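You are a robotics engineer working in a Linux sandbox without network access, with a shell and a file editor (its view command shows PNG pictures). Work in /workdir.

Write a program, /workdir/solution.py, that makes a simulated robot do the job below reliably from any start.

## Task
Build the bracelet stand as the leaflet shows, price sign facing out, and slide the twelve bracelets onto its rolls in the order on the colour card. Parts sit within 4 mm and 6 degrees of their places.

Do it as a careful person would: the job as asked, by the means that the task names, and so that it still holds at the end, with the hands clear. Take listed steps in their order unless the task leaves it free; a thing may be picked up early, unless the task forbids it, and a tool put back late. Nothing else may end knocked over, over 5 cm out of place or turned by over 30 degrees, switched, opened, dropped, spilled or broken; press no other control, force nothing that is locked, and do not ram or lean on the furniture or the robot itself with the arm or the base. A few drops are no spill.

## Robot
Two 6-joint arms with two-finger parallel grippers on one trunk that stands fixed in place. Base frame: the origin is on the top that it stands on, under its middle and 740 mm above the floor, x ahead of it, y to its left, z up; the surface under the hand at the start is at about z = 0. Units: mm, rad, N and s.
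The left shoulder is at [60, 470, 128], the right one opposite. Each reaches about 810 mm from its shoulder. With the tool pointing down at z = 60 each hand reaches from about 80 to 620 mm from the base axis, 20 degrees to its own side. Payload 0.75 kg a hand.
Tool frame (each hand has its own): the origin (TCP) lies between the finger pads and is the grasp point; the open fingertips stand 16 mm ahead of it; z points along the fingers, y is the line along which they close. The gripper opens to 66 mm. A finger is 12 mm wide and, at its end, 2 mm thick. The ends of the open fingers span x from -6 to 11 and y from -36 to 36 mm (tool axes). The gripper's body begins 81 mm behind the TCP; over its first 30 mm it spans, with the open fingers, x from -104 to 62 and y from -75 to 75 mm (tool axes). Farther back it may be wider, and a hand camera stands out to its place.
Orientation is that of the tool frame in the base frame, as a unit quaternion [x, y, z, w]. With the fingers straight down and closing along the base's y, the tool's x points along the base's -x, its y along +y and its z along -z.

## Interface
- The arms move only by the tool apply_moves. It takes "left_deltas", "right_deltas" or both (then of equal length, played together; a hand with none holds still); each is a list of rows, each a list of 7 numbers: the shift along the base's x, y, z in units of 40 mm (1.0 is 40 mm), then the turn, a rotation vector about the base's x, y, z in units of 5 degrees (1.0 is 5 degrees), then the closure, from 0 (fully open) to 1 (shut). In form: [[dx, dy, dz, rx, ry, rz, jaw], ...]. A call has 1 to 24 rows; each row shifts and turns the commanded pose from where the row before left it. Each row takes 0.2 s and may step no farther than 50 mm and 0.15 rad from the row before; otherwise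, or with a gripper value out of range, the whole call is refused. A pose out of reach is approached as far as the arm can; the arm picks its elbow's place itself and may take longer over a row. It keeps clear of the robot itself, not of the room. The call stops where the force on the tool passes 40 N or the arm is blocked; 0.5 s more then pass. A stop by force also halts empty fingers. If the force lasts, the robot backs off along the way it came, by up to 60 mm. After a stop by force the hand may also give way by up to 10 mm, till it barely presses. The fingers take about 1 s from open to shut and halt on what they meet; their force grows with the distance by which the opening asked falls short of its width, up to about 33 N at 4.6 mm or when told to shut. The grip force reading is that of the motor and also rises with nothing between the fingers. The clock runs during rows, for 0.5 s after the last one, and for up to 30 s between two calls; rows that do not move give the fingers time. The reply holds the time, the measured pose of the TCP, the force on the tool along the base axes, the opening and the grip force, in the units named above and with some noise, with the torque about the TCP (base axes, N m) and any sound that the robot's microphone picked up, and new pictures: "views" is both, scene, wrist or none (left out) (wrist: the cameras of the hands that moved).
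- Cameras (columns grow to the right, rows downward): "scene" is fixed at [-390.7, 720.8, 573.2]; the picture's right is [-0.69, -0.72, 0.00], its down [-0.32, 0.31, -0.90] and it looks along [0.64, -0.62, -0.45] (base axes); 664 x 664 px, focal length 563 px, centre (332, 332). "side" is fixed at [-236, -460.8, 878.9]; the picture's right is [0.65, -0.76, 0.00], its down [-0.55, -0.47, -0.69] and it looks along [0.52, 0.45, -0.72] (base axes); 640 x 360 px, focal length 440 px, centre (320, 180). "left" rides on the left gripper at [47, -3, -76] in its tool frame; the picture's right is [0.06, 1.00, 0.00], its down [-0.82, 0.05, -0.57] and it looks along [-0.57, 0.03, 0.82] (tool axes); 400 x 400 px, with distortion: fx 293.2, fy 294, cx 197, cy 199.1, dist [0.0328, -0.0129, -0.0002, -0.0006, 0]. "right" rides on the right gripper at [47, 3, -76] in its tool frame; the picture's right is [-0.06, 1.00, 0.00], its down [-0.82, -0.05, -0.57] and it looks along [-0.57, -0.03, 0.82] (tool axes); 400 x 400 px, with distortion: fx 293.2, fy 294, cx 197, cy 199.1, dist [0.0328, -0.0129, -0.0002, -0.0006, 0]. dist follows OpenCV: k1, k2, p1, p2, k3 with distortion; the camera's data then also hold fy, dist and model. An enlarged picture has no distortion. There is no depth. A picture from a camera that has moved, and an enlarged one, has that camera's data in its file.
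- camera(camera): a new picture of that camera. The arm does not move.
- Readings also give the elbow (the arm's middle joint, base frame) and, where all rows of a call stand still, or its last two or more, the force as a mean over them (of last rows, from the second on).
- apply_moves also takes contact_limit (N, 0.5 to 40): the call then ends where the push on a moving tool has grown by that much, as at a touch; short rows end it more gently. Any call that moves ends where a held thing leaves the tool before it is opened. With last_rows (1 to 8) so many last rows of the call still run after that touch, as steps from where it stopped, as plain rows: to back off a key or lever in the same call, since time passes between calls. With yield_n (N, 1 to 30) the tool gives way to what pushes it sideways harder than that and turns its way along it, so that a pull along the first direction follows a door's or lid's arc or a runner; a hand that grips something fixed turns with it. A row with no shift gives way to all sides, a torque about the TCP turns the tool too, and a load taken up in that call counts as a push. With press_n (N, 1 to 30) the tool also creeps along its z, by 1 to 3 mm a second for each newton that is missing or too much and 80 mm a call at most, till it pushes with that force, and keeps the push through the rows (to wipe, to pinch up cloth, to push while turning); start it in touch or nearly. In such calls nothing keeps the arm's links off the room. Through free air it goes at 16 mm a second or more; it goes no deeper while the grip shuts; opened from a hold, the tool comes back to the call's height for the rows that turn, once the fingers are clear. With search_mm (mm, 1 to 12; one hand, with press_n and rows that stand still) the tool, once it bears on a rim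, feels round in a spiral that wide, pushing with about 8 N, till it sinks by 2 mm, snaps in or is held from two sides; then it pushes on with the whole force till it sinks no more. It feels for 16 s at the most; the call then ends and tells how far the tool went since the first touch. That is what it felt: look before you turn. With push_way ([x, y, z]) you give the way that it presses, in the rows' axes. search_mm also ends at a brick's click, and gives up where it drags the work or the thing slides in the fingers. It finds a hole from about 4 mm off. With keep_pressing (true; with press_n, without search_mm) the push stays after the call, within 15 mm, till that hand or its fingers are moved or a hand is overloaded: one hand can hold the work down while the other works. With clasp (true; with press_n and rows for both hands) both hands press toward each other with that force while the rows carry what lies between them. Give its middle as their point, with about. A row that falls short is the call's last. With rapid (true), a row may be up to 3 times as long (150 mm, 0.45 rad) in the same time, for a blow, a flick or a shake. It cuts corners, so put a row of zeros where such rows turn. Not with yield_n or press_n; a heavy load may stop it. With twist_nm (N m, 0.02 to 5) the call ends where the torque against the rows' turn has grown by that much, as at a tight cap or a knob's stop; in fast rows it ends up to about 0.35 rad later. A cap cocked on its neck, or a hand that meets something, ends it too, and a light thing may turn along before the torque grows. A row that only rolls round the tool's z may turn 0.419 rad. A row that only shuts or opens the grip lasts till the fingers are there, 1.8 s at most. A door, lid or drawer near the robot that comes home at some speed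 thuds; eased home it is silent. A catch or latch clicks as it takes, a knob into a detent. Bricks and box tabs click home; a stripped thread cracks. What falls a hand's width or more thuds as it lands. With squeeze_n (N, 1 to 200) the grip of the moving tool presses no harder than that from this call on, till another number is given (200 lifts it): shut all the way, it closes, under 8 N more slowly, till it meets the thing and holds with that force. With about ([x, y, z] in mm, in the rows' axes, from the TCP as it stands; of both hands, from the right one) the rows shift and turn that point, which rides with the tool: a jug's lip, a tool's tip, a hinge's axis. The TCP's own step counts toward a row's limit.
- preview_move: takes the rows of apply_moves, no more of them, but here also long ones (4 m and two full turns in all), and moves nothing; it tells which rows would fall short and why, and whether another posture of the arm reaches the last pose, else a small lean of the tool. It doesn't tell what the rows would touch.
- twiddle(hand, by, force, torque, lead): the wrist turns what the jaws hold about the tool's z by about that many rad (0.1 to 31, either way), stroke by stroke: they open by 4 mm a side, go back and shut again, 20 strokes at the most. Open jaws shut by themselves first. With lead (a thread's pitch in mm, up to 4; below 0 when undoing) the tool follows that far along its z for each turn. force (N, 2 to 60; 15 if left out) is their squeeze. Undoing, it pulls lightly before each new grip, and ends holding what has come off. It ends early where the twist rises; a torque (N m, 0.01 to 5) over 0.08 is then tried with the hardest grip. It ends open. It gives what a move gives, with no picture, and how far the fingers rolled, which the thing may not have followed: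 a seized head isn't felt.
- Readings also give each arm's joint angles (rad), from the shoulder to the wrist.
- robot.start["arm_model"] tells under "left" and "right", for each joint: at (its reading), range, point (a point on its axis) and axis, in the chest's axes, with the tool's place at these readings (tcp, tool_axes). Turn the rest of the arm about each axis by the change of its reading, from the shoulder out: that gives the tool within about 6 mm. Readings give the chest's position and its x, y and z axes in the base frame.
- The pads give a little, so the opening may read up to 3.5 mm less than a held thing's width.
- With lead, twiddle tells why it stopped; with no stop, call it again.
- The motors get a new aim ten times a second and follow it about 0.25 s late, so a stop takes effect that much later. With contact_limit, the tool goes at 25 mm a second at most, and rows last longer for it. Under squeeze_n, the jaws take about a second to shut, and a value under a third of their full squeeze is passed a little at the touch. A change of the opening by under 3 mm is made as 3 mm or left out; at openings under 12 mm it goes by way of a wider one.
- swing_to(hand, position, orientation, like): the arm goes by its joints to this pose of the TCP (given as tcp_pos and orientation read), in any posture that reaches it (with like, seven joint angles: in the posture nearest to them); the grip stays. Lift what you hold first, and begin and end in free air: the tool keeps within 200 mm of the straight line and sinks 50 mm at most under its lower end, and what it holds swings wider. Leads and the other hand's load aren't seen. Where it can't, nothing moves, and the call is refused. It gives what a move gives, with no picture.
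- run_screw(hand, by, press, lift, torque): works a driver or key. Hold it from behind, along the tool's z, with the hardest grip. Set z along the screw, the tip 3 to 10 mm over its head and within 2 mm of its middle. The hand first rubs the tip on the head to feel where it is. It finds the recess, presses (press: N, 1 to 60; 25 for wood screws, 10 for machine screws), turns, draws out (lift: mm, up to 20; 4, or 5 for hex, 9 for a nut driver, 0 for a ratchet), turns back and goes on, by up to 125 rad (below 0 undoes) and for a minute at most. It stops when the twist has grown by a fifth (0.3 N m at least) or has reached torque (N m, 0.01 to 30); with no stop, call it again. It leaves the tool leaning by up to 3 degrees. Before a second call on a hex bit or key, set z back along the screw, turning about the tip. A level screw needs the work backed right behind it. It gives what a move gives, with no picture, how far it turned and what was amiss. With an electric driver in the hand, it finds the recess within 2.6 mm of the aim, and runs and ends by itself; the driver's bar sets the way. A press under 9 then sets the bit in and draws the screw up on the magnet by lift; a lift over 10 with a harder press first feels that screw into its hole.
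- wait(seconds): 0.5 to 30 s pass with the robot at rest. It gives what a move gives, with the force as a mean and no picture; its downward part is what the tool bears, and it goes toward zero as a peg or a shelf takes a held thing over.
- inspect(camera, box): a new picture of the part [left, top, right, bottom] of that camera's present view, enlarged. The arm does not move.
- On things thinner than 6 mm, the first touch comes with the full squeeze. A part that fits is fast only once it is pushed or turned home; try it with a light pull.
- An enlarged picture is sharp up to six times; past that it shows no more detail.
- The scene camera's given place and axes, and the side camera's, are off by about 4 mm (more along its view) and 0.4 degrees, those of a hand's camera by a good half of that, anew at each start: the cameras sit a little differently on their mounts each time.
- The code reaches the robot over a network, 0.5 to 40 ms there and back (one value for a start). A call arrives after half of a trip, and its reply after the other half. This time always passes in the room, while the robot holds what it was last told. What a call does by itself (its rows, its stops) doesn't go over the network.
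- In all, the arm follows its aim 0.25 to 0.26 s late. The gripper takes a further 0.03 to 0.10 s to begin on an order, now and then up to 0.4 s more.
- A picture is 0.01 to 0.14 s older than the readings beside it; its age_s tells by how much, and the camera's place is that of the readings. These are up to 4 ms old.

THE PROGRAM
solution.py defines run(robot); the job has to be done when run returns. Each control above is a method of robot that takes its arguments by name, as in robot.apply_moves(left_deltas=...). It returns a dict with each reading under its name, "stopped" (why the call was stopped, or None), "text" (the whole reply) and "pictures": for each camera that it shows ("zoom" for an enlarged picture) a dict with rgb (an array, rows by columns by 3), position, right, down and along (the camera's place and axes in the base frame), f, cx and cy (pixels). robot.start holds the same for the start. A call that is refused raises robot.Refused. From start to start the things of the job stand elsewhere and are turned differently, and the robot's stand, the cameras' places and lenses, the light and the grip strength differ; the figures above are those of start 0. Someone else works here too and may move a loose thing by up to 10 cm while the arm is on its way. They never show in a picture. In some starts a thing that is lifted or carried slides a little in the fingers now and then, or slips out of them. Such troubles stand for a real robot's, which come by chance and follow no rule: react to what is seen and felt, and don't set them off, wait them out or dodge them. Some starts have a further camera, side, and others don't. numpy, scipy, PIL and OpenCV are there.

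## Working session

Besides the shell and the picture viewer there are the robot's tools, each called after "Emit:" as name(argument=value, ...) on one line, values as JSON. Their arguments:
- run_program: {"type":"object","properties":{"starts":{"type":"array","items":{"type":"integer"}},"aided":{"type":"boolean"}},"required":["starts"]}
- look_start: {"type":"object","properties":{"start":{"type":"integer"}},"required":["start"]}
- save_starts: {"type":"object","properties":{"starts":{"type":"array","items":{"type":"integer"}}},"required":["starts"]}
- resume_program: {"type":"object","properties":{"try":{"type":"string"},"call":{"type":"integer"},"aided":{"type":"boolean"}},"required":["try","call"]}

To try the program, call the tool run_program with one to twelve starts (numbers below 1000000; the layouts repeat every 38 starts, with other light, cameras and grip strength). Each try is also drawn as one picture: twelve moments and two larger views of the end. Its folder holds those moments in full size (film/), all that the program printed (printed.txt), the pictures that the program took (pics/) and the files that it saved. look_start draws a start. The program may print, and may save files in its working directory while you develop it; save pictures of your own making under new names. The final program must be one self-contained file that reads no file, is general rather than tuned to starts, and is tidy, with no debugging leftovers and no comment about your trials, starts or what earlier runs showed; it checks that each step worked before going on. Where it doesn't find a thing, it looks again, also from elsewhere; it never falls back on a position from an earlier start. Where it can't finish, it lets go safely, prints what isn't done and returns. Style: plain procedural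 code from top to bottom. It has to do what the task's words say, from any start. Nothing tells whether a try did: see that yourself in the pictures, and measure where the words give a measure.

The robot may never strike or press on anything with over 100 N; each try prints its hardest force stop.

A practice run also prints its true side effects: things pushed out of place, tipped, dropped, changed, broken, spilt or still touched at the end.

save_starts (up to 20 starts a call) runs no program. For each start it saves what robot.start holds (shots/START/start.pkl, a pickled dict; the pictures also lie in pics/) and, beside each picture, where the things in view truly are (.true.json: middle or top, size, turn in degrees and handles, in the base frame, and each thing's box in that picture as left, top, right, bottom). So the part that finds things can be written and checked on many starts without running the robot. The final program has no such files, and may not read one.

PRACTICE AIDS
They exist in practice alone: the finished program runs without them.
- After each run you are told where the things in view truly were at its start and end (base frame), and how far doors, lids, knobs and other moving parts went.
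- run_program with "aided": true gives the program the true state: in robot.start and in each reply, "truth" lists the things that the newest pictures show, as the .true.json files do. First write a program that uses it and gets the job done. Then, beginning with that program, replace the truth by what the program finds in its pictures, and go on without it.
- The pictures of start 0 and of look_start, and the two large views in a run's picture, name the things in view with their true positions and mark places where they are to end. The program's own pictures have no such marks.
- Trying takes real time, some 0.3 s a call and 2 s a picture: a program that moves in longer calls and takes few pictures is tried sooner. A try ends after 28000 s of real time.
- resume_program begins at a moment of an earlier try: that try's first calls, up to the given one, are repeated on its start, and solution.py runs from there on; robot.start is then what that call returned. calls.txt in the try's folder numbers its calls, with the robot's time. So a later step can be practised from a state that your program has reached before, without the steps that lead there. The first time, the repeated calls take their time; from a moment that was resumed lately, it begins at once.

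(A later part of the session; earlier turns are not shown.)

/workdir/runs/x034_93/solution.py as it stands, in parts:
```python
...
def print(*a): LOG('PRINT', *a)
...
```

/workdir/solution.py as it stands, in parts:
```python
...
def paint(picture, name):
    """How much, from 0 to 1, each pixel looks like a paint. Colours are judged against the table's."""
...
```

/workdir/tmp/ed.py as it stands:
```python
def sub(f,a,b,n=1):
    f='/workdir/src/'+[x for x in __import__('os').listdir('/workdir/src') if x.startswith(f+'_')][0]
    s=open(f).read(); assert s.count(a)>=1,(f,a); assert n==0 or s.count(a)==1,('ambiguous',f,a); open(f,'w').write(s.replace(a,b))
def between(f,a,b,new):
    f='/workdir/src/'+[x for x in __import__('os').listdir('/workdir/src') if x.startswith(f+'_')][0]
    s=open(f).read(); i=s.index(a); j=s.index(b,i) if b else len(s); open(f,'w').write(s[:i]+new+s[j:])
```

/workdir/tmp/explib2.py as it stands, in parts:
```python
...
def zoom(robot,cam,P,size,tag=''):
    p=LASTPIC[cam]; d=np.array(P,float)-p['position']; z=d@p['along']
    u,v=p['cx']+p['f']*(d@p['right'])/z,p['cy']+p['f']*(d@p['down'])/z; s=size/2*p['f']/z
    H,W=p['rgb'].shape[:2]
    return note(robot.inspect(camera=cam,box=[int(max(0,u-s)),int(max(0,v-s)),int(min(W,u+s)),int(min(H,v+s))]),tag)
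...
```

```bash
cd /workdir; cat tmp/build.py; sed -n 60,90p tmp/hooks.py; grep -n "paints'\]\|paint(" src/*.py | cut -c1-170; cat src/e_calib.py | sed -n 1,61p; grep -n "^def look" -A22 src/*.py | cut -d- -f3-
```

```text
"""build.py [final | test file]: assemble solution.py"""
import sys,glob,re
s=''.join(open(f).read() for f in sorted(glob.glob('/workdir/src/*.py')))
if len(sys.argv)>1 and sys.argv[1]=='final':
    s=''.join(l for l in s.splitlines(True) if not re.match(r'\s*(LOG|SHOW|dump)\(',l))
else:
    if len(sys.argv)>1: s+='\n\n'+open(sys.argv[1]).read()
    s+=open('/workdir/tmp/hooks.py').read()
compile(s,'solution.py','exec'); open('/workdir/solution.py','w').write(s); print(len(s.splitlines()),'lines')
    before = {h: read_joints(h) for h in HANDS}
    r = _call3(control, **a)
    _MOT.append(dict(N=_N[0], control=control, args=a, before=before, after={h: read_joints(h) for h in HANDS}, clock=r.get('clock'), stopped=r.get('stopped'), short='out of reach' in r['text'],
                     held={h: held_by(h) and held_by(h)['kind'] for h in HANDS}, force={h: READINGS[h + '_ft_force'] for h in HANDS}, who=[f.name for f in traceback.extract_stack()[-5:-1]]))
    return r
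_run3 = run
def run(robot):
    _run3(robot); pickle.dump(_MOT, open('motion.pkl', 'wb'))
src/c_pictures.py:64:def paint(picture, name):
src/c_pictures.py:69:    layers = picture['paints']
src/c_pictures.py:207:    own = pixel_values(np.max([paint(picture, name) for name in paints_of(thing)], 0), grid)
src/d_find.py:24:    layer = cv2.blur(2 * cv2.dilate(paint(picture, name), np.ones((slack, slack), np.uint8)) - 1, (slack, slack))
src/d_find.py:123:        votes = [sum((pixel_values(paint(picture, 'oak'), project(picture, end)[0]) - 0.6) @ in_sight(picture, end, [])
src/e_calib.py:29:        enough = (paint(picture, 'walnut') * picture['free']).sum() > 5000
src/i_watch.py:73:            own = np.max([paint(picture, name) for name in paints_of(thing)], 0)
src/m_main.py:21:            vote += [pixel_values(paint(pictures[-1], colour), pixels).sum() / len(points) for colour in COLOURS]


# ---------------------------------------------------------------- calibration

def calibrate_mount(hand, pictures):
    """Finds where the camera sits on the hand from where the open fingers show."""
    spread = np.array([3, 2, 3.5, 1e-4, 1e-4, 1e-4])
    for narrowing in (1, 0.2):
        found = []
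        for picture in pictures:
            view = dict(picture, pose=CAMERA_MOUNT[hand], free=np.pad(np.ones_like(picture['free'])[4:-4, 4:-4], 4))
            for side in (-1, 1):
                corners = finger_points(picture['gap'], side)
                points = np.linspace(corners[:-1], corners[1:], 22)[1:-1].reshape(-1, 3)
                ways = np.tile(unit(np.diff(corners, axis=0)), (20, 1))
                inside = pixel_values(view['free'], project(view, points)[0])
                contrast, jacobian, pitch, _, _ = edge_profiles(view, points[inside], ways[inside], np.zeros(3), spread * narrowing)
                found.append((contrast, jacobian, np.full(inside.sum(), pitch)))
        contrast, jacobian, pitch = (np.concatenate(column) for column in zip(*found))
        step = best_step(contrast / (contrast + 60), jacobian, spread * narrowing, (0, spread))
        step = polish(contrast, jacobian, pitch, step, (0, spread))[0]
        CAMERA_MOUNT[hand] = frame(-step[:3]) @ CAMERA_MOUNT[hand]


def sight_base(picture):
    """The base's pose as one picture has it, and by how much its openings favour it over the half-turned one."""
    if 'base' not in picture:
        picture['base'] = None, 0
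        enough = (paint(picture, 'walnut') * picture['free']).sum() > 5000
        pose = find('base', [picture], known=[], spread=(8, 8, 15, 3, 3, 5), level=False) if enough else None
        if pose is not None and in_sight(picture, apply(pose, corners_of(*PARTS['base'][0][:3])), []).mean() > 0.6:
            ways = [{'kind': 'base', 'colour': None, 'pose': pose @ turn(Z, angle)} for angle in (0, np.pi)]
            fits = [align([way], [picture], (3, 3, 5, 1.5, 1.5, 1.5), []) for way in ways]
            k = int(fits[1][1] > fits[0][1])
            if fits[k][1] > 0.7:
                picture['base'] = inv(picture['pose']) @ fits[k][0] @ ways[k]['pose'], fits[k][1] - fits[1 - k][1]
    return picture['base']


def calibrate_joints(pictures):
    """Finds the errors of the joint readings that make all views of the base agree. Gives the base's pose."""
    sightings = [picture for picture in pictures if sight_base(picture)[1] > 0.05]
    if not sightings:
        return None
    start = np.array([place_of(picture['pose'] @ picture['base'][0]) for picture in sightings])
    start = start[np.argmax(np.cos(start[:, 2] - start[:, 2:]) @ [picture['base'][1] for picture in sightings])]
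    sightings = [picture for picture in sightings if np.cos(place_of(picture['pose'] @ picture['base'][0])[2] - start[2]) > 0.8]

    def misfit(values):
        pose = on_table(start + values[:3] * (1, 1, DEG), RESTS['base'][0])
        errors = dict(zip(HANDS, values[3:].reshape(2, 6) * DEG))
        seen = np.array([forward(picture['hand'], picture['joints'] + errors[picture['hand']])
                         @ CAMERA_MOUNT[picture['hand']] @ picture['base'][0] for picture in sightings])
        return np.r_[(difference(pose, seen) / np.repeat([1.5, 0.45 * DEG], 3)).ravel(), values[3:] / np.tile(np.repeat([1, 3], 3), 2)]

    values = least_squares(misfit, np.zeros(15), loss='soft_l1', max_nfev=25, ftol=1e-4).x
    JOINT_ERROR.update(zip(HANDS, values[3:].reshape(2, 6) * DEG))
    for picture in pictures:
        picture['pose'] = forward(picture['hand'], picture['joints'] + JOINT_ERROR[picture['hand']]) @ CAMERA_MOUNT[picture['hand']]
    LOG('calibrated', [sum(p['hand'] == h for p in sightings) for h in HANDS], values.round(1), np.median(abs(misfit(values))).round(2))
    return on_table(start + values[:3] * (1, 1, DEG), RESTS['base'][0])
src/f_motion.py:187:def look(hand, points=None):
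    """A picture from a hand's camera; with points, an enlarged one of the part that holds them."""
    if points is None:
        return develop(hand, call('camera', camera=hand)['pictures'][hand])
    pixels = project(view_from(hand, tool_pose(hand) @ CAMERA_MOUNT[hand]), points)[0].clip(0, 399)
    half = int(np.clip(np.ptp(pixels, axis=0).max() / 2 + 15, 50, 199))
    left, top = (np.clip((pixels.min(0) + pixels.max(0)) / 2, half, 399 - half) - half).astype(int).tolist()
    return develop(hand, call('inspect', camera=hand, box=[left, top, left + 2 * half, top + 2 * half])['pictures']['zoom'])


def camera_poses(target, distance, heading, pitch, roll):
    """Poses of a camera that looks at a target; pitch counts down from level, and roll 0 has the sky at the bottom."""
    heading, pitch, roll, distance = np.broadcast_arrays(heading, pitch, roll, distance)
    return (frame(target) @ turn(Z, heading) @ turn(Y, 90 * DEG + pitch) @ turn(Z, 90 * DEG + roll)
            @ frame(-np.multiply.outer(distance, Z)))


def survey_joints(hand, bearing, out, pitch, height):
    """The posture in which the camera hangs at a height, out from the shoulder, and looks outward and down."""
    heading = bearing * DEG * (1 if hand == 'right' else -1)
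    tool = turn(Z, heading) @ turn(Y, (125 + pitch) * DEG)
    place = SHOULDER[hand] * (1, 1, 0) + (out * np.cos(heading), out * np.sin(heading), height)
    return inverse(hand, frame(place) @ tool @ frame(-CAMERA_MOUNT[hand][:3, 3]))
```

```bash
cd /workdir/tmp; PYTHONPATH=. python3 - <<'E'
from ed import sub
sub('c', """        layers['bare'] = 1 - layers['pale']
    return layers[name]
""", """        layers['bare'] = 1 - layers['pale']
        layers.update({key: cv2.convertScaleAbs(layer, alpha=255) for key, layer in layers.items()})
    return layers[name].astype(np.float32) / 255
""")
sub('c', '''"""How much, from 0 to 1, each pixel looks like a paint. Colours are judged against the table's."""''',
 '''"""How much, from 0 to 1, each pixel looks like a paint, judged against the table's. Kept as bytes to spare memory."""''')
E
cd ..; python3 tmp/build.py final; python3 tmp/mem.py solution.py; python3 - <<'E'
import json,glob,cv2
for f in sorted(glob.glob('/workdir/runs/062_start419/pics/*zoom.png'))[:3]: print(cv2.imread(f).shape)
E
```

```text
2065 lines
import                 now   92 MB peak   92 MB  cpu 1
26
pictures               now  146 MB peak  147 MB  cpu 1
paints                 now  208 MB peak  208 MB  cpu 1
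base                   now  212 MB peak  232 MB  cpu 3
card [622. 174.]       now  217 MB peak  256 MB  cpu 4
leaflet [ 616. -288.]  now  213 MB peak  263 MB  cpu 4
full holder [387. 186.] now  230 MB peak  263 MB  cpu 5
roll [ 378. -308.]     now  227 MB peak  263 MB  cpu 6
rack [ 287. -231.]     now  215 MB peak  271 MB  cpu 7
roll [ 378. -308.]     now  227 MB peak  271 MB  cpu 8
rack [ 287. -231.]     now  215 MB peak  271 MB  cpu 10
bracelet [ 261. -418.] now  223 MB peak  271 MB  cpu 11
bracelet [ 269. -110.] now  223 MB peak  271 MB  cpu 12
freed                  now  143 MB peak  271 MB  cpu 12
(400, 400, 3)
(400, 400, 3)
(400, 400, 3)
```

```bash
cd /workdir; python3 tmp/unused.py; cp solution.py tmp/final_063.py; rm -rf tmp/src_063; cp -r src tmp/src_063; (nohup sh -c 'for i in $(seq 1 400); do free -m | awk "/Mem/{print \$7}"; sleep 5; done' > tmp/mem.log 2>&1 &)
```

```text
unused local read_card vote
undefined []
longest 136 over 130: 13
[]
```

Emit:
run_program(starts=[458,462,436,437,439,440,441,444,445,447,449,453])

```text
start 458: the program ran to its end; ended at 1968 s after 888 calls; force stops 0; side effects: none; picture: runs/063_start458/film.png
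truly, at the start (base frame, mm): weighted stand base middle [419.0, -17.0, 15.0], turned 177.0 degrees; short oak post middle [399.0, 148.0, 57.0], turned -73.0 degrees; velvet roll middle [375.0, -318.0, 21.0], turned -89.0 degrees; studded bracelet middle [381.0, 293.0, 10.0], turned 28.0 degrees; studded bracelet middle [318.0, 444.0, 10.0], turned 122.0 degrees; studded bracelet middle [236.0, 62.0, 10.0], turned -139.0 degrees; studded bracelet middle [256.0, -430.0, 10.0], turned -99.0 degrees; studded bracelet middle [145.0, -237.0, 10.0], turned 176.0 degrees; studded bracelet middle [354.0, -194.0, 10.0], turned 27.0 degrees; tall oak post middle [380.0, 209.0, 95.0], turned -73.0 degrees; velvet roll middle [459.0, -307.0, 21.0], turned 105.0 degrees; studded bracelet middle [500.0, 281.0, 10.0], turned 144.0 degrees; studded bracelet middle [536.0, 367.0, 10.0], turned -37.0 degrees; studded bracelet middle [87.0, 271.0, 10.0], turned -85.0 degrees; studded bracelet middle [142.0, -319.0, 10.0], turned 81.0 degrees; studded bracelet middle [223.0, -49.0, 10.0], turned 100.0 degrees
truly, at the end (base frame, mm): weighted stand base middle [344.0, -3.0, 15.0], turned 143.0 degrees; short oak post middle [365.0, 25.0, 61.0], turned 143.0 degrees; velvet roll middle [365.0, 26.0, 116.0], turned -37.0 degrees; studded bracelet middle [265.0, -24.0, 184.0], turned 142.0 degrees; studded bracelet middle [247.0, -10.0, 184.0], turned 142.0 degrees; studded bracelet middle [282.0, -37.0, 184.0], turned 142.0 degrees; studded bracelet middle [362.0, -99.0, 184.0], turned -37.0 degrees; studded bracelet middle [326.0, -71.0, 184.0], turned -39.0 degrees; studded bracelet middle [344.0, -85.0, 184.0], turned -39.0 degrees; tall oak post middle [304.0, -54.0, 99.0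], turned -38.0 degrees; velvet roll middle [304.0, -54.0, 191.0], turned -38.0 degrees; studded bracelet middle [343.0, 42.0, 109.0], turned 143.0 degrees; studded bracelet middle [309.0, 69.0, 109.0], turned 142.0 degrees; studded bracelet middle [326.0, 56.0, 109.0], turned 143.0 degrees; studded bracelet middle [386.0, 9.0, 109.0], turned -36.0 degrees; studded bracelet middle [422.0, -18.0, 109.0], turned -38.0 degrees
Moving the orange bracelet to a handier spot.
Moving the teal bracelet to a handier spot.
Looking for the base
Trying again: the sign is not where it was
Looking for the sign
Moving the sign to a handier spot.
Moving the roll to a handier spot.
Moving the sign to a handier spot.
The stand is built.

start 462: the program ran to its end; ended at 1428 s after 654 calls; force stops 0; side effects: none; picture: runs/063_start462/film.png
truly, at the start (base frame, mm): weighted stand base middle [395.0, 0.0, 15.0], turned -90.0 degrees; short oak post middle [474.0, 131.0, 57.0], turned -81.0 degrees; velvet roll middle [385.0, -204.0, 21.0], turned -92.0 degrees; studded bracelet middle [367.0, 455.0, 10.0], turned -97.0 degrees; studded bracelet middle [305.0, 120.0, 10.0], turned 44.0 degrees; studded bracelet middle [176.0, 361.0, 10.0], turned -137.0 degrees; studded bracelet middle [293.0, -237.0, 32.0], turned -90.0 degrees; studded bracelet middle [133.0, -292.0, 10.0], turned -110.0 degrees; studded bracelet middle [293.0, -207.0, 32.0], turned -90.0 degrees; tall oak post middle [464.0, 194.0, 95.0], turned -81.0 degrees; velvet roll middle [456.0, -267.0, 21.0], turned 84.0 degrees; studded bracelet middle [599.0, 330.0, 10.0], turned 110.0 degrees; studded bracelet middle [490.0, 337.0, 10.0], turned -53.0 degrees; studded bracelet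 middle [194.0, 189.0, 10.0], turned 136.0 degrees; studded bracelet middle [317.0, -437.0, 10.0], turned -19.0 degrees; studded bracelet middle [216.0, -260.0, 10.0], turned -156.0 degrees
truly, at the end (base frame, mm): weighted stand base middle [395.0, 0.0, 15.0], turned -90.0 degrees; short oak post middle [360.0, 0.0, 61.0], turned 180.0 degrees; velvet roll middle [360.0, 0.0, 116.0], turned -90.0 degrees; studded bracelet middle [360.0, 71.0, 109.0], turned 90.0 degrees; studded bracelet middle [360.0, 51.0, 109.0], turned 90.0 degrees; studded bracelet middle [360.0, 27.0, 109.0], turned 89.0 degrees; studded bracelet middle [360.0, -27.0, 109.0], turned -90.0 degrees; studded bracelet middle [360.0, -50.0, 109.0], turned -90.0 degrees; studded bracelet middle [359.0, -71.0, 109.0], turned -91.0 degrees; tall oak post middle [460.0, 0.0, 99.0], turned -89.0 degrees; velvet roll middle [460.0, 0.0, 191.0], turned -90.0 degrees; studded bracelet middle [460.0, 72.0, 184.0], turned 90.0 degrees; studded bracelet middle [460.0, 50.0, 184.0], turned 91.0 degrees; studded bracelet middle [460.0, 29.0, 184.0], turned 90.0 degrees; studded bracelet middle [461.0, -28.0, 184.0], turned -89.0 degrees; studded bracelet middle [461.0, -50.0, 184.0], turned -90.0 degrees
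Trying again: the roll is not where it was
Looking for the roll
The stand is built.

start 436: the program ran to its end; ended at 1783 s after 823 calls; force stops 0; side effects: none; picture: runs/063_start436/film.png
truly, at the start (base frame, mm): weighted stand base middle [594.0, -15.0, 15.0], turned 92.0 degrees; short oak post middle [535.0, 165.0, 57.0], turned -74.0 degrees; velvet roll middle [395.0, -250.0, 21.0], turned -90.0 degrees; studded bracelet middle [397.0, 74.0, 10.0], turned 14.0 degrees; studded bracelet middle [178.0, 183.0, 10.0], turned 88.0 degrees; studded bracelet middle [432.0, 191.0, 10.0], turned -46.0 degrees; studded bracelet middle [356.0, -47.0, 10.0], turned 12.0 degrees; studded bracelet middle [445.0, -405.0, 10.0], turned 122.0 degrees; studded bracelet middle [153.0, -222.0, 10.0], turned -108.0 degrees; tall oak post middle [517.0, 226.0, 95.0], turned -74.0 degrees; velvet roll middle [470.0, -250.0, 21.0], turned -90.0 degrees; studded bracelet middle [235.0, 72.0, 10.0], turned 115.0 degrees; studded bracelet middle [432.0, 356.0, 10.0], turned 50.0 degrees; studded bracelet middle [209.0, 391.0, 10.0], turned -17.0 degrees; studded bracelet middle [348.0, -437.0, 10.0], turned 56.0 degrees; studded bracelet middle [179.0, -316.0, 10.0], turned -137.0 degrees
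truly, at the end (base frame, mm): weighted stand base middle [333.0, 0.0, 15.0], turned 139.0 degrees; short oak post middle [356.0, 26.0, 61.0], turned 139.0 degrees; velvet roll middle [356.0, 27.0, 116.0], turned -41.0 degrees; studded bracelet middle [253.0, -17.0, 184.0], turned 140.0 degrees; studded bracelet middle [235.0, -2.0, 184.0], turned 139.0 degrees; studded bracelet middle [271.0, -32.0, 184.0], turned 140.0 degrees; studded bracelet middle [345.0, -95.0, 184.0], turned 140.0 degrees; studded bracelet middle [313.0, -68.0, 184.0], turned -40.0 degrees; studded bracelet middle [329.0, -81.0, 184.0], turned -41.0 degrees; tall oak post middle [291.0, -49.0, 99.0], turned -131.0 degrees; velvet roll middle [291.0, -49.0, 191.0], turned 140.0 degrees; studded bracelet middle [336.0, 45.0, 109.0], turned 140.0 degrees; studded bracelet middle [303.0, 74.0, 109.0], turned 139.0 degrees; studded bracelet middle [320.0, 59.0, 109.0], turned 138.0 degrees; studded bracelet middle [378.0, 8.0, 109.0], turned -42.0 degrees; studded bracelet middle [409.0, -20.0, 109.0], turned -41.0 degrees
Moving the red bracelet to a handier spot.
Moving the orange bracelet to a handier spot.
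Moving the teal bracelet to a handier spot.
Looking for the base
Looking for the base
Trying again: the purple bracelet is not where it was
The stand is built.

start 437: the program ran to its end; ended at 1569 s after 718 calls; force stops 0; side effects: none; picture: runs/063_start437/film.png
truly, at the start (base frame, mm): weighted stand base middle [395.0, 0.0, 15.0], turned -90.0 degrees; short oak post middle [462.0, 269.0, 57.0], turned -73.0 degrees; velvet roll middle [393.0, -232.0, 21.0], turned -80.0 degrees; studded bracelet middle [201.0, 365.0, 10.0], turned 94.0 degrees; studded bracelet middle [164.0, 126.0, 10.0], turned 159.0 degrees; studded bracelet middle [356.0, 239.0, 10.0], turned 178.0 degrees; studded bracelet middle [436.0, -420.0, 10.0], turned 82.0 degrees; studded bracelet middle [252.0, -424.0, 10.0], turned 123.0 degrees; studded bracelet middle [298.0, 107.0, 10.0], turned -154.0 degrees; tall oak post middle [443.0, 330.0, 95.0], turned -73.0 degrees; velvet roll middle [474.0, -263.0, 21.0], turned -90.0 degrees; studded bracelet middle [521.0, 260.0, 10.0], turned 20.0 degrees; studded bracelet middle [405.0, 147.0, 10.0], turned -49.0 degrees; studded bracelet middle [590.0, 69.0, 10.0], turned -94.0 degrees; studded bracelet middle [177.0, -327.0, 10.0], turned 0.0 degrees; studded bracelet middle [166.0, -156.0, 10.0], turned -19.0 degrees
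truly, at the end (base frame, mm): weighted stand base middle [395.0, 0.0, 15.0], turned -90.0 degrees; short oak post middle [360.0, 0.0, 61.0], turned -180.0 degrees; velvet roll middle [360.0, 0.0, 116.0], turned 90.0 degrees; studded bracelet middle [360.0, 71.0, 109.0], turned 91.0 degrees; studded bracelet middle [360.0, 49.0, 109.0], turned 91.0 degrees; studded bracelet middle [360.0, 29.0, 109.0], turned 91.0 degrees; studded bracelet middle [360.0, -29.0, 109.0], turned -89.0 degrees; studded bracelet middle [361.0, -51.0, 109.0], turned -89.0 degrees; studded bracelet middle [361.0, -72.0, 109.0], turned 90.0 degrees; tall oak post middle [460.0, 0.0, 99.0], turned -90.0 degrees; velvet roll middle [460.0, 0.0, 191.0], turned -90.0 degrees; studded bracelet middle [459.0, 74.0, 184.0], turned 90.0 degrees; studded bracelet middle [460.0, 50.0, 184.0], turned 90.0 degrees; studded bracelet middle [460.0, 29.0, 184.0], turned 91.0 degrees; studded bracelet middle [460.0, -28.0, 184.0], turned -88.0 degrees; studded bracelet middle [460.0, -49.0, 184.0], turned -90.0 degrees
Moving the orange bracelet to a handier spot.
Moving the green bracelet to a handier spot.
Moving the purple bracelet to a handier spot.
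The stand is built.

start 439: the program ran to its end; ended at 1623 s after 724 calls; force stops 0; side effects: none; picture: runs/063_start439/film.png
truly, at the start (base frame, mm): weighted stand base middle [281.0, -6.0, 15.0], turned 42.0 degrees; short oak post middle [462.0, 263.0, 57.0], turned -89.0 degrees; velvet roll middle [369.0, -247.0, 21.0], turned -92.0 degrees; studded bracelet middle [542.0, 295.0, 10.0], turned 58.0 degrees; studded bracelet middle [495.0, 182.0, 10.0], turned -177.0 degrees; studded bracelet middle [210.0, 408.0, 10.0], turned 73.0 degrees; studded bracelet middle [364.0, -444.0, 10.0], turned -168.0 degrees; studded bracelet middle [73.0, -173.0, 10.0], turned -2.0 degrees; studded bracelet middle [495.0, -126.0, 10.0], turned 118.0 degrees; tall oak post middle [461.0, 327.0, 95.0], turned -89.0 degrees; velvet roll middle [472.0, -301.0, 21.0], turned -108.0 degrees; studded bracelet middle [382.0, 383.0, 10.0], turned 149.0 degrees; studded bracelet middle [94.0, 286.0, 10.0], turned -64.0 degrees; studded bracelet middle [191.0, 189.0, 10.0], turned -170.0 degrees; studded bracelet middle [105.0, -265.0, 10.0], turned -149.0 degrees; studded bracelet middle [559.0, -40.0, 10.0], turned -5.0 degrees
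truly, at the end (base frame, mm): weighted stand base middle [281.0, -6.0, 15.0], turned 42.0 degrees; short oak post middle [305.0, -32.0, 61.0], turned 132.0 degrees; velvet roll middle [305.0, -31.0, 116.0], turned -137.0 degrees; studded bracelet middle [273.0, 76.0, 184.0], turned 43.0 degrees; studded bracelet middle [290.0, 92.0, 184.0], turned 44.0 degrees; studded bracelet middle [257.0, 61.0, 184.0], turned 43.0 degrees; studded bracelet middle [185.0, -7.0, 184.0], turned -137.0 degrees; studded bracelet middle [216.0, 23.0, 184.0], turned -136.0 degrees; studded bracelet middle [201.0, 8.0, 184.0], turned -136.0 degrees; tall oak post middle [237.0, 42.0, 99.0], turned -137.0 degrees; velvet roll middle [237.0, 42.0, 191.0], turned -137.0 degrees; studded bracelet middle [324.0, -13.0, 109.0], turned 43.0 degrees; studded bracelet middle [359.0, 19.0, 109.0], turned 43.0 degrees; studded bracelet middle [341.0, 2.0, 109.0], turned 43.0 degrees; studded bracelet middle [284.0, -50.0, 109.0], turned -139.0 degrees; studded bracelet middle [253.0, -79.0, 109.0], turned -137.0 degrees
Moving the sign to a handier spot.
Moving the sign to a handier spot.
The stand is built.

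start 440: the program ran to its end; ended at 1441 s after 641 calls; force stops 0; side effects: none; picture: runs/063_start440/film.png
truly, at the start (base frame, mm): weighted stand base middle [395.0, 100.0, 15.0], turned -90.0 degrees; short oak post middle [479.0, 335.0, 57.0], turned -98.0 degrees; velvet roll middle [395.0, -150.0, 21.0], turned -90.0 degrees; studded bracelet middle [393.0, 309.0, 10.0], turned 125.0 degrees; studded bracelet middle [521.0, 233.0, 10.0], turned 124.0 degrees; studded bracelet middle [389.0, 425.0, 10.0], turned 139.0 degrees; studded bracelet middle [326.0, -294.0, 10.0], turned 120.0 degrees; studded bracelet middle [290.0, -195.0, 32.0], turned -90.0 degrees; studded bracelet middle [156.0, -270.0, 10.0], turned 16.0 degrees; tall oak post middle [488.0, 398.0, 95.0], turned -98.0 degrees; velvet roll middle [482.0, -181.0, 21.0], turned -75.0 degrees; studded bracelet middle [128.0, 213.0, 10.0], turned -99.0 degrees; studded bracelet middle [197.0, 322.0, 10.0], turned -66.0 degrees; studded bracelet middle [244.0, 99.0, 10.0], turned -4.0 degrees; studded bracelet middle [470.0, -38.0, 10.0], turned -46.0 degrees; studded bracelet middle [148.0, -40.0, 10.0], turned 92.0 degrees
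truly, at the end (base frame, mm): weighted stand base middle [395.0, 100.0, 15.0], turned -90.0 degrees; short oak post middle [360.0, 100.0, 61.0], turned 180.0 degrees; velvet roll middle [360.0, 100.0, 116.0], turned -90.0 degrees; studded bracelet middle [361.0, 171.0, 109.0], turned 90.0 degrees; studded bracelet middle [360.0, 151.0, 109.0], turned 90.0 degrees; studded bracelet middle [360.0, 129.0, 109.0], turned 90.0 degrees; studded bracelet middle [360.0, 72.0, 109.0], turned -90.0 degrees; studded bracelet middle [360.0, 49.0, 109.0], turned -90.0 degrees; studded bracelet middle [360.0, 28.0, 109.0], turned -91.0 degrees; tall oak post middle [460.0, 100.0, 99.0], turned 90.0 degrees; velvet roll middle [460.0, 100.0, 191.0], turned -89.0 degrees; studded bracelet middle [459.0, 172.0, 184.0], turned 91.0 degrees; studded bracelet middle [459.0, 149.0, 184.0], turned 91.0 degrees; studded bracelet middle [459.0, 128.0, 184.0], turned 90.0 degrees; studded bracelet middle [461.0, 72.0, 184.0], turned -89.0 degrees; studded bracelet middle [461.0, 51.0, 184.0], turned -89.0 degrees
The stand is built.

start 441: the program ran to its end; ended at 1879 s after 812 calls; force stops 0; side effects: none; picture: runs/063_start441/film.png
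truly, at the start (base frame, mm): weighted stand base middle [330.0, -45.0, 15.0], turned 173.0 degrees; short oak post middle [429.0, 190.0, 57.0], turned -94.0 degrees; velvet roll middle [338.0, -271.0, 21.0], turned -99.0 degrees; studded bracelet middle [514.0, 343.0, 10.0], turned 23.0 degrees; studded bracelet middle [479.0, 98.0, 10.0], turned 172.0 degrees; studded bracelet middle [383.0, 115.0, 10.0], turned -30.0 degrees; studded bracelet middle [197.0, -402.0, 28.0], turned -127.0 degrees; studded bracelet middle [240.0, -345.0, 32.0], turned -90.0 degrees; studded bracelet middle [369.0, -473.0, 10.0], turned 87.0 degrees; tall oak post middle [434.0, 254.0, 95.0], turned -94.0 degrees; velvet roll middle [421.0, -304.0, 21.0], turned -97.0 degrees; studded bracelet middle [332.0, 205.0, 10.0], turned 64.0 degrees; studded bracelet middle [309.0, 375.0, 10.0], turned -111.0 degrees; studded bracelet middle [95.0, -42.0, 10.0], turned 0.0 degrees; studded bracelet middle [128.0, -321.0, 10.0], turned -61.0 degrees; studded bracelet middle [149.0, -152.0, 10.0], turned -120.0 degrees
truly, at the end (base frame, mm): weighted stand base middle [319.0, -27.0, 15.0], turned 161.0 degrees; short oak post middle [330.0, 6.0, 61.0], turned 71.0 degrees; velvet roll middle [330.0, 6.0, 116.0], turned -19.0 degrees; studded bracelet middle [252.0, -74.0, 184.0], turned 162.0 degrees; studded bracelet middle [231.0, -67.0, 184.0], turned 161.0 degrees; studded bracelet middle [272.0, -81.0, 184.0], turned 160.0 degrees; studded bracelet middle [302.0, 15.0, 109.0], turned -20.0 degrees; studded bracelet middle [282.0, 22.0, 109.0], turned -20.0 degrees; studded bracelet middle [345.0, -105.0, 184.0], turned -18.0 degrees; tall oak post middle [297.0, -89.0, 99.0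], turned -19.0 degrees; velvet roll middle [297.0, -89.0, 191.0], turned 162.0 degrees; studded bracelet middle [364.0, -111.0, 184.0], turned -18.0 degrees; studded bracelet middle [262.0, 29.0, 109.0], turned 161.0 degrees; studded bracelet middle [324.0, -98.0, 184.0], turned -18.0 degrees; studded bracelet middle [357.0, -4.0, 109.0], turned -19.0 degrees; studded bracelet middle [398.0, -18.0, 109.0], turned -19.0 degrees
Looking for the base
Trying again: the orange bracelet is not where it was
Trying again: the roll does not go in
Moving the red bracelet to a handier spot.
Moving the sign to a handier spot.
The stand is built.

start 444: the program ran to its end; ended at 2301 s after 1021 calls; force stops 0; side effects: none; picture: runs/063_start444/film.png
truly, at the start (base frame, mm): weighted stand base middle [370.0, 19.0, 15.0], turned 1.0 degrees; short oak post middle [478.0, 189.0, 57.0], turned -93.0 degrees; velvet roll middle [387.0, -326.0, 21.0], turned 107.0 degrees; studded bracelet middle [555.0, 397.0, 10.0], turned -174.0 degrees; studded bracelet middle [117.0, 303.0, 10.0], turned -145.0 degrees; studded bracelet middle [516.0, 55.0, 10.0], turned 86.0 degrees; studded bracelet middle [121.0, -56.0, 10.0], turned -138.0 degrees; studded bracelet middle [110.0, -177.0, 10.0], turned -45.0 degrees; studded bracelet middle [382.0, -125.0, 28.0], turned -83.0 degrees; tall oak post middle [481.0, 253.0, 95.0], turned -93.0 degrees; velvet roll middle [470.0, -250.0, 21.0], turned -90.0 degrees; studded bracelet middle [274.0, 393.0, 10.0], turned 120.0 degrees; studded bracelet middle [186.0, 61.0, 10.0], turned -21.0 degrees; studded bracelet middle [164.0, 168.0, 10.0], turned 123.0 degrees; studded bracelet middle [381.0, -175.0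, 10.0], turned 41.0 degrees; studded bracelet middle [204.0, -126.0, 10.0], turned 34.0 degrees
truly, at the end (base frame, mm): weighted stand base middle [370.0, 19.0, 15.0], turned 1.0 degrees; short oak post middle [371.0, -16.0, 61.0], turned -178.0 degrees; velvet roll middle [371.0, -16.0, 116.0], turned -178.0 degrees; studded bracelet middle [419.0, 86.0, 184.0], turned -177.0 degrees; studded bracelet middle [441.0, 86.0, 184.0], turned 1.0 degrees; studded bracelet middle [398.0, 85.0, 184.0], turned -178.0 degrees; studded bracelet middle [297.0, 83.0, 184.0], turned -179.0 degrees; studded bracelet middle [422.0, -14.0, 109.0], turned -178.0 degrees; studded bracelet middle [443.0, -13.0, 109.0], turned -178.0 degrees; tall oak post middle [369.0, 84.0, 99.0], turned -89.0 degrees; velvet roll middle [369.0, 84.0, 191.0], turned -179.0 degrees; studded bracelet middle [400.0, -15.0, 109.0], turned -178.0 degrees; studded bracelet middle [318.0, 83.0, 184.0], turned -179.0 degrees; studded bracelet middle [342.0, 84.0, 184.0], turned -179.0 degrees; studded bracelet middle [342.0, -17.0, 109.0], turned -178.0 degrees; studded bracelet middle [301.0, -18.0, 109.0], turned -177.0 degrees
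Moving the yellow bracelet to a handier spot.
Trying again: the sign is not where it was
Looking for the sign
Moving the sign to a handier spot.
Trying again: the right hand was stopped
The roll has slipped out.
Looking for the roll
Moving the red bracelet to a handier spot.
Moving the green bracelet to a handier spot.
Trying again: the tall post has slid in the hand
Moving the roll to a handier spot.
Trying again: the right arm was stopped on its way
The roll has slipped out.
Looking for the roll
Moving the yellow bracelet to a handier spot.
Moving the teal bracelet to a handier spot.
Moving the orange bracelet to a handier spot.
Moving the sign to a handier spot.
The stand is built.

start 445: the program ran to its end; ended at 1645 s after 752 calls; force stops 0; side effects: none; picture: runs/063_start445/film.png
truly, at the start (base frame, mm): weighted stand base middle [369.0, -34.0, 15.0], turned 94.0 degrees; short oak post middle [534.0, 194.0, 57.0], turned -90.0 degrees; velvet roll middle [400.0, -229.0, 21.0], turned -87.0 degrees; studded bracelet middle [419.0, 342.0, 10.0], turned 179.0 degrees; studded bracelet middle [448.0, 247.0, 10.0], turned 150.0 degrees; studded bracelet middle [492.0, 97.0, 10.0], turned 66.0 degrees; studded bracelet middle [154.0, -272.0, 10.0], turned -164.0 degrees; studded bracelet middle [209.0, -399.0, 10.0], turned -86.0 degrees; studded bracelet middle [171.0, -129.0, 10.0], turned 111.0 degrees; tall oak post middle [533.0, 258.0, 95.0], turned -90.0 degrees; velvet roll middle [463.0, -248.0, 21.0], turned -89.0 degrees; studded bracelet middle [145.0, 318.0, 10.0], turned -166.0 degrees; studded bracelet middle [134.0, 134.0, 10.0], turned 93.0 degrees; studded bracelet middle [244.0, 99.0, 10.0], turned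 -61.0 degrees; studded bracelet middle [303.0, -304.0, 32.0], turned -93.0 degrees; studded bracelet middle [310.0, -154.0, 32.0], turned -93.0 degrees
truly, at the end (base frame, mm): weighted stand base middle [327.0, 4.0, 15.0], turned 132.0 degrees; short oak post middle [353.0, 27.0, 61.0], turned 132.0 degrees; velvet roll middle [353.0, 27.0, 116.0], turned -48.0 degrees; studded bracelet middle [246.0, -3.0, 184.0], turned 132.0 degrees; studded bracelet middle [230.0, 14.0, 184.0], turned 132.0 degrees; studded bracelet middle [260.0, -19.0, 184.0], turned 132.0 degrees; studded bracelet middle [327.0, -94.0, 184.0], turned -48.0 degrees; studded bracelet middle [297.0, -60.0, 184.0], turned -49.0 degrees; studded bracelet middle [311.0, -75.0, 184.0], turned -49.0 degrees; tall oak post middle [278.0, -39.0, 99.0], turned -48.0 degrees; velvet roll middle [279.0, -39.0, 191.0], turned 132.0 degrees; studded bracelet middle [334.0, 48.0, 109.0], turned 132.0 degrees; studded bracelet middle [305.0, 80.0, 109.0], turned 133.0 degrees; studded bracelet middle [320.0, 64.0, 109.0], turned 132.0 degrees; studded bracelet middle [372.0, 5.0, 109.0], turned -48.0 degrees; studded bracelet middle [401.0, -27.0, 109.0], turned -48.0 degrees
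Moving the yellow bracelet to a handier spot.
Looking for the base
Moving the teal bracelet to a handier spot.
Trying again: the tall post does not go in
Trying again: the sign does not go in
The stand is built.

start 447: the program ran to its end; ended at 1561 s after 700 calls; force stops 0; side effects: none; picture: runs/063_start447/film.png
truly, at the start (base frame, mm): weighted stand base middle [222.0, -93.0, 15.0], turned -125.0 degrees; short oak post middle [414.0, 140.0, 57.0], turned -62.0 degrees; velvet roll middle [373.0, -323.0, 21.0], turned -90.0 degrees; studded bracelet middle [424.0, 19.0, 10.0], turned 46.0 degrees; studded bracelet middle [508.0, 281.0, 10.0], turned 91.0 degrees; studded bracelet middle [375.0, 337.0, 10.0], turned -24.0 degrees; studded bracelet middle [429.0, -129.0, 10.0], turned -128.0 degrees; studded bracelet middle [284.0, -517.0, 10.0], turned 71.0 degrees; studded bracelet middle [626.0, -75.0, 10.0], turned -105.0 degrees; tall oak post middle [383.0, 197.0, 95.0], turned -62.0 degrees; velvet roll middle [463.0, -276.0, 21.0], turned -107.0 degrees; studded bracelet middle [147.0, 284.0, 10.0], turned -112.0 degrees; studded bracelet middle [542.0, 37.0, 10.0], turned 73.0 degrees; studded bracelet middle [519.0, 169.0, 10.0], turned 103.0 degrees; studded bracelet middle [93.0, -270.0, 10.0], turned 128.0 degrees; studded bracelet middle [201.0, -284.0, 10.0], turned -108.0 degrees
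truly, at the end (base frame, mm): weighted stand base middle [284.0, -69.0, 15.0], turned -101.0 degrees; short oak post middle [250.0, -63.0, 61.0], turned 169.0 degrees; velvet roll middle [250.0, -63.0, 116.0], turned -101.0 degrees; studded bracelet middle [263.0, 7.0, 109.0], turned 79.0 degrees; studded bracelet middle [259.0, -14.0, 109.0], turned 79.0 degrees; studded bracelet middle [255.0, -36.0, 109.0], turned 79.0 degrees; studded bracelet middle [245.0, -89.0, 109.0], turned -101.0 degrees; studded bracelet middle [240.0, -112.0, 109.0], turned -102.0 degrees; studded bracelet middle [236.0, -135.0, 109.0], turned -101.0 degrees; tall oak post middle [348.0, -82.0, 99.0], turned 169.0 degrees; velvet roll middle [348.0, -81.0, 191.0], turned -101.0 degrees; studded bracelet middle [362.0, -10.0, 184.0], turned 79.0 degrees; studded bracelet middle [358.0, -33.0, 184.0], turned 79.0 degrees; studded bracelet middle [354.0, -53.0, 184.0], turned 79.0 degrees; studded bracelet middle [343.0, -108.0, 184.0], turned -102.0 degrees; studded bracelet middle [339.0, -130.0, 184.0], turned -102.0 degrees
Looking for the base
Trying again: the roll is not where it was
Looking for the roll
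The stand is built.

start 449: the program ran to its end; ended at 1543 s after 706 calls; force stops 0; side effects: none; picture: runs/063_start449/film.png
truly, at the start (base frame, mm): weighted stand base middle [395.0, 0.0, 15.0], turned -90.0 degrees; short oak post middle [472.0, 270.0, 57.0], turned -81.0 degrees; velvet roll middle [413.0, -271.0, 21.0], turned -83.0 degrees; studded bracelet middle [628.0, 4.0, 10.0], turned -125.0 degrees; studded bracelet middle [415.0, 472.0, 10.0], turned -157.0 degrees; studded bracelet middle [238.0, 29.0, 10.0], turned 152.0 degrees; studded bracelet middle [307.0, -118.0, 10.0], turned 116.0 degrees; studded bracelet middle [347.0, -265.0, 28.0], turned 4.0 degrees; studded bracelet middle [120.0, -244.0, 10.0], turned 109.0 degrees; tall oak post middle [462.0, 333.0, 95.0], turned -81.0 degrees; velvet roll middle [491.0, -194.0, 21.0], turned 94.0 degrees; studded bracelet middle [559.0, 302.0, 10.0], turned 104.0 degrees; studded bracelet middle [373.0, 319.0, 10.0], turned -141.0 degrees; studded bracelet middle [298.0, 428.0, 10.0], turned 1.0 degrees; studded bracelet middle [368.0, -428.0, 10.0], turned -93.0 degrees; studded bracelet middle [119.0, -128.0, 10.0], turned -56.0 degrees
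truly, at the end (base frame, mm): weighted stand base middle [395.0, 0.0, 15.0], turned -90.0 degrees; short oak post middle [360.0, 1.0, 61.0], turned 180.0 degrees; velvet roll middle [360.0, 0.0, 116.0], turned -91.0 degrees; studded bracelet middle [361.0, 72.0, 109.0], turned 90.0 degrees; studded bracelet middle [361.0, 51.0, 109.0], turned 90.0 degrees; studded bracelet middle [360.0, 28.0, 109.0], turned 90.0 degrees; studded bracelet middle [360.0, -29.0, 109.0], turned -90.0 degrees; studded bracelet middle [359.0, -49.0, 109.0], turned 89.0 degrees; studded bracelet middle [359.0, -72.0, 109.0], turned -90.0 degrees; tall oak post middle [460.0, 0.0, 99.0], turned -90.0 degrees; velvet roll middle [460.0, 0.0, 191.0], turned 90.0 degrees; studded bracelet middle [460.0, 73.0, 184.0], turned 90.0 degrees; studded bracelet middle [460.0, 50.0, 184.0], turned 90.0 degrees; studded bracelet middle [460.0, 29.0, 184.0], turned 89.0 degrees; studded bracelet middle [460.0, -27.0, 184.0], turned -90.0 degrees; studded bracelet middle [460.0, -48.0, 184.0], turned -89.0 degrees
Moving the teal bracelet to a handier spot.
The stand is built.

start 453: the program ran to its end; ended at 1710 s after 760 calls; force stops 0; side effects: none; picture: runs/063_start453/film.png
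truly, at the start (base frame, mm): weighted stand base middle [345.0, 50.0, 15.0], turned -90.0 degrees; short oak post middle [460.0, 188.0, 57.0], turned -94.0 degrees; velvet roll middle [351.0, -330.0, 21.0], turned 95.0 degrees; studded bracelet middle [323.0, 270.0, 10.0], turned 137.0 degrees; studded bracelet middle [383.0, 171.0, 10.0], turned 36.0 degrees; studded bracelet middle [120.0, 332.0, 10.0], turned 147.0 degrees; studded bracelet middle [359.0, -183.0, 10.0], turned -96.0 degrees; studded bracelet middle [84.0, -322.0, 10.0], turned -74.0 degrees; studded bracelet middle [41.0, -112.0, 10.0], turned -142.0 degrees; tall oak post middle [464.0, 252.0, 95.0], turned -94.0 degrees; velvet roll middle [447.0, -154.0, 21.0], turned -92.0 degrees; studded bracelet middle [427.0, 435.0, 10.0], turned 0.0 degrees; studded bracelet middle [282.0, 164.0, 10.0], turned -11.0 degrees; studded bracelet middle [77.0, 157.0, 10.0], turned 53.0 degrees; studded bracelet middle [217.0, -365.0, 10.0], turned 41.0 degrees; studded bracelet middle [362.0, -80.0, 10.0], turned -69.0 degrees
truly, at the end (base frame, mm): weighted stand base middle [345.0, 50.0, 15.0], turned -90.0 degrees; short oak post middle [310.0, 50.0, 61.0], turned -90.0 degrees; velvet roll middle [310.0, 50.0, 116.0], turned 90.0 degrees; studded bracelet middle [310.0, 123.0, 109.0], turned 90.0 degrees; studded bracelet middle [310.0, 100.0, 109.0], turned 90.0 degrees; studded bracelet middle [310.0, 77.0, 109.0], turned 89.0 degrees; studded bracelet middle [310.0, 22.0, 109.0], turned -92.0 degrees; studded bracelet middle [310.0, 0.0, 109.0], turned -90.0 degrees; studded bracelet middle [310.0, -21.0, 109.0], turned -90.0 degrees; tall oak post middle [410.0, 50.0, 99.0], turned -90.0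 degrees; velvet roll middle [410.0, 50.0, 191.0], turned -89.0 degrees; studded bracelet middle [408.0, 122.0, 184.0], turned 91.0 degrees; studded bracelet middle [409.0, 99.0, 184.0], turned 91.0 degrees; studded bracelet middle [409.0, 78.0, 184.0], turned 91.0 degrees; studded bracelet middle [410.0, 21.0, 184.0], turned -89.0 degrees; studded bracelet middle [410.0, 1.0, 184.0], turned -89.0 degrees
Moving the orange bracelet to a handier spot.
The stand is built.
```

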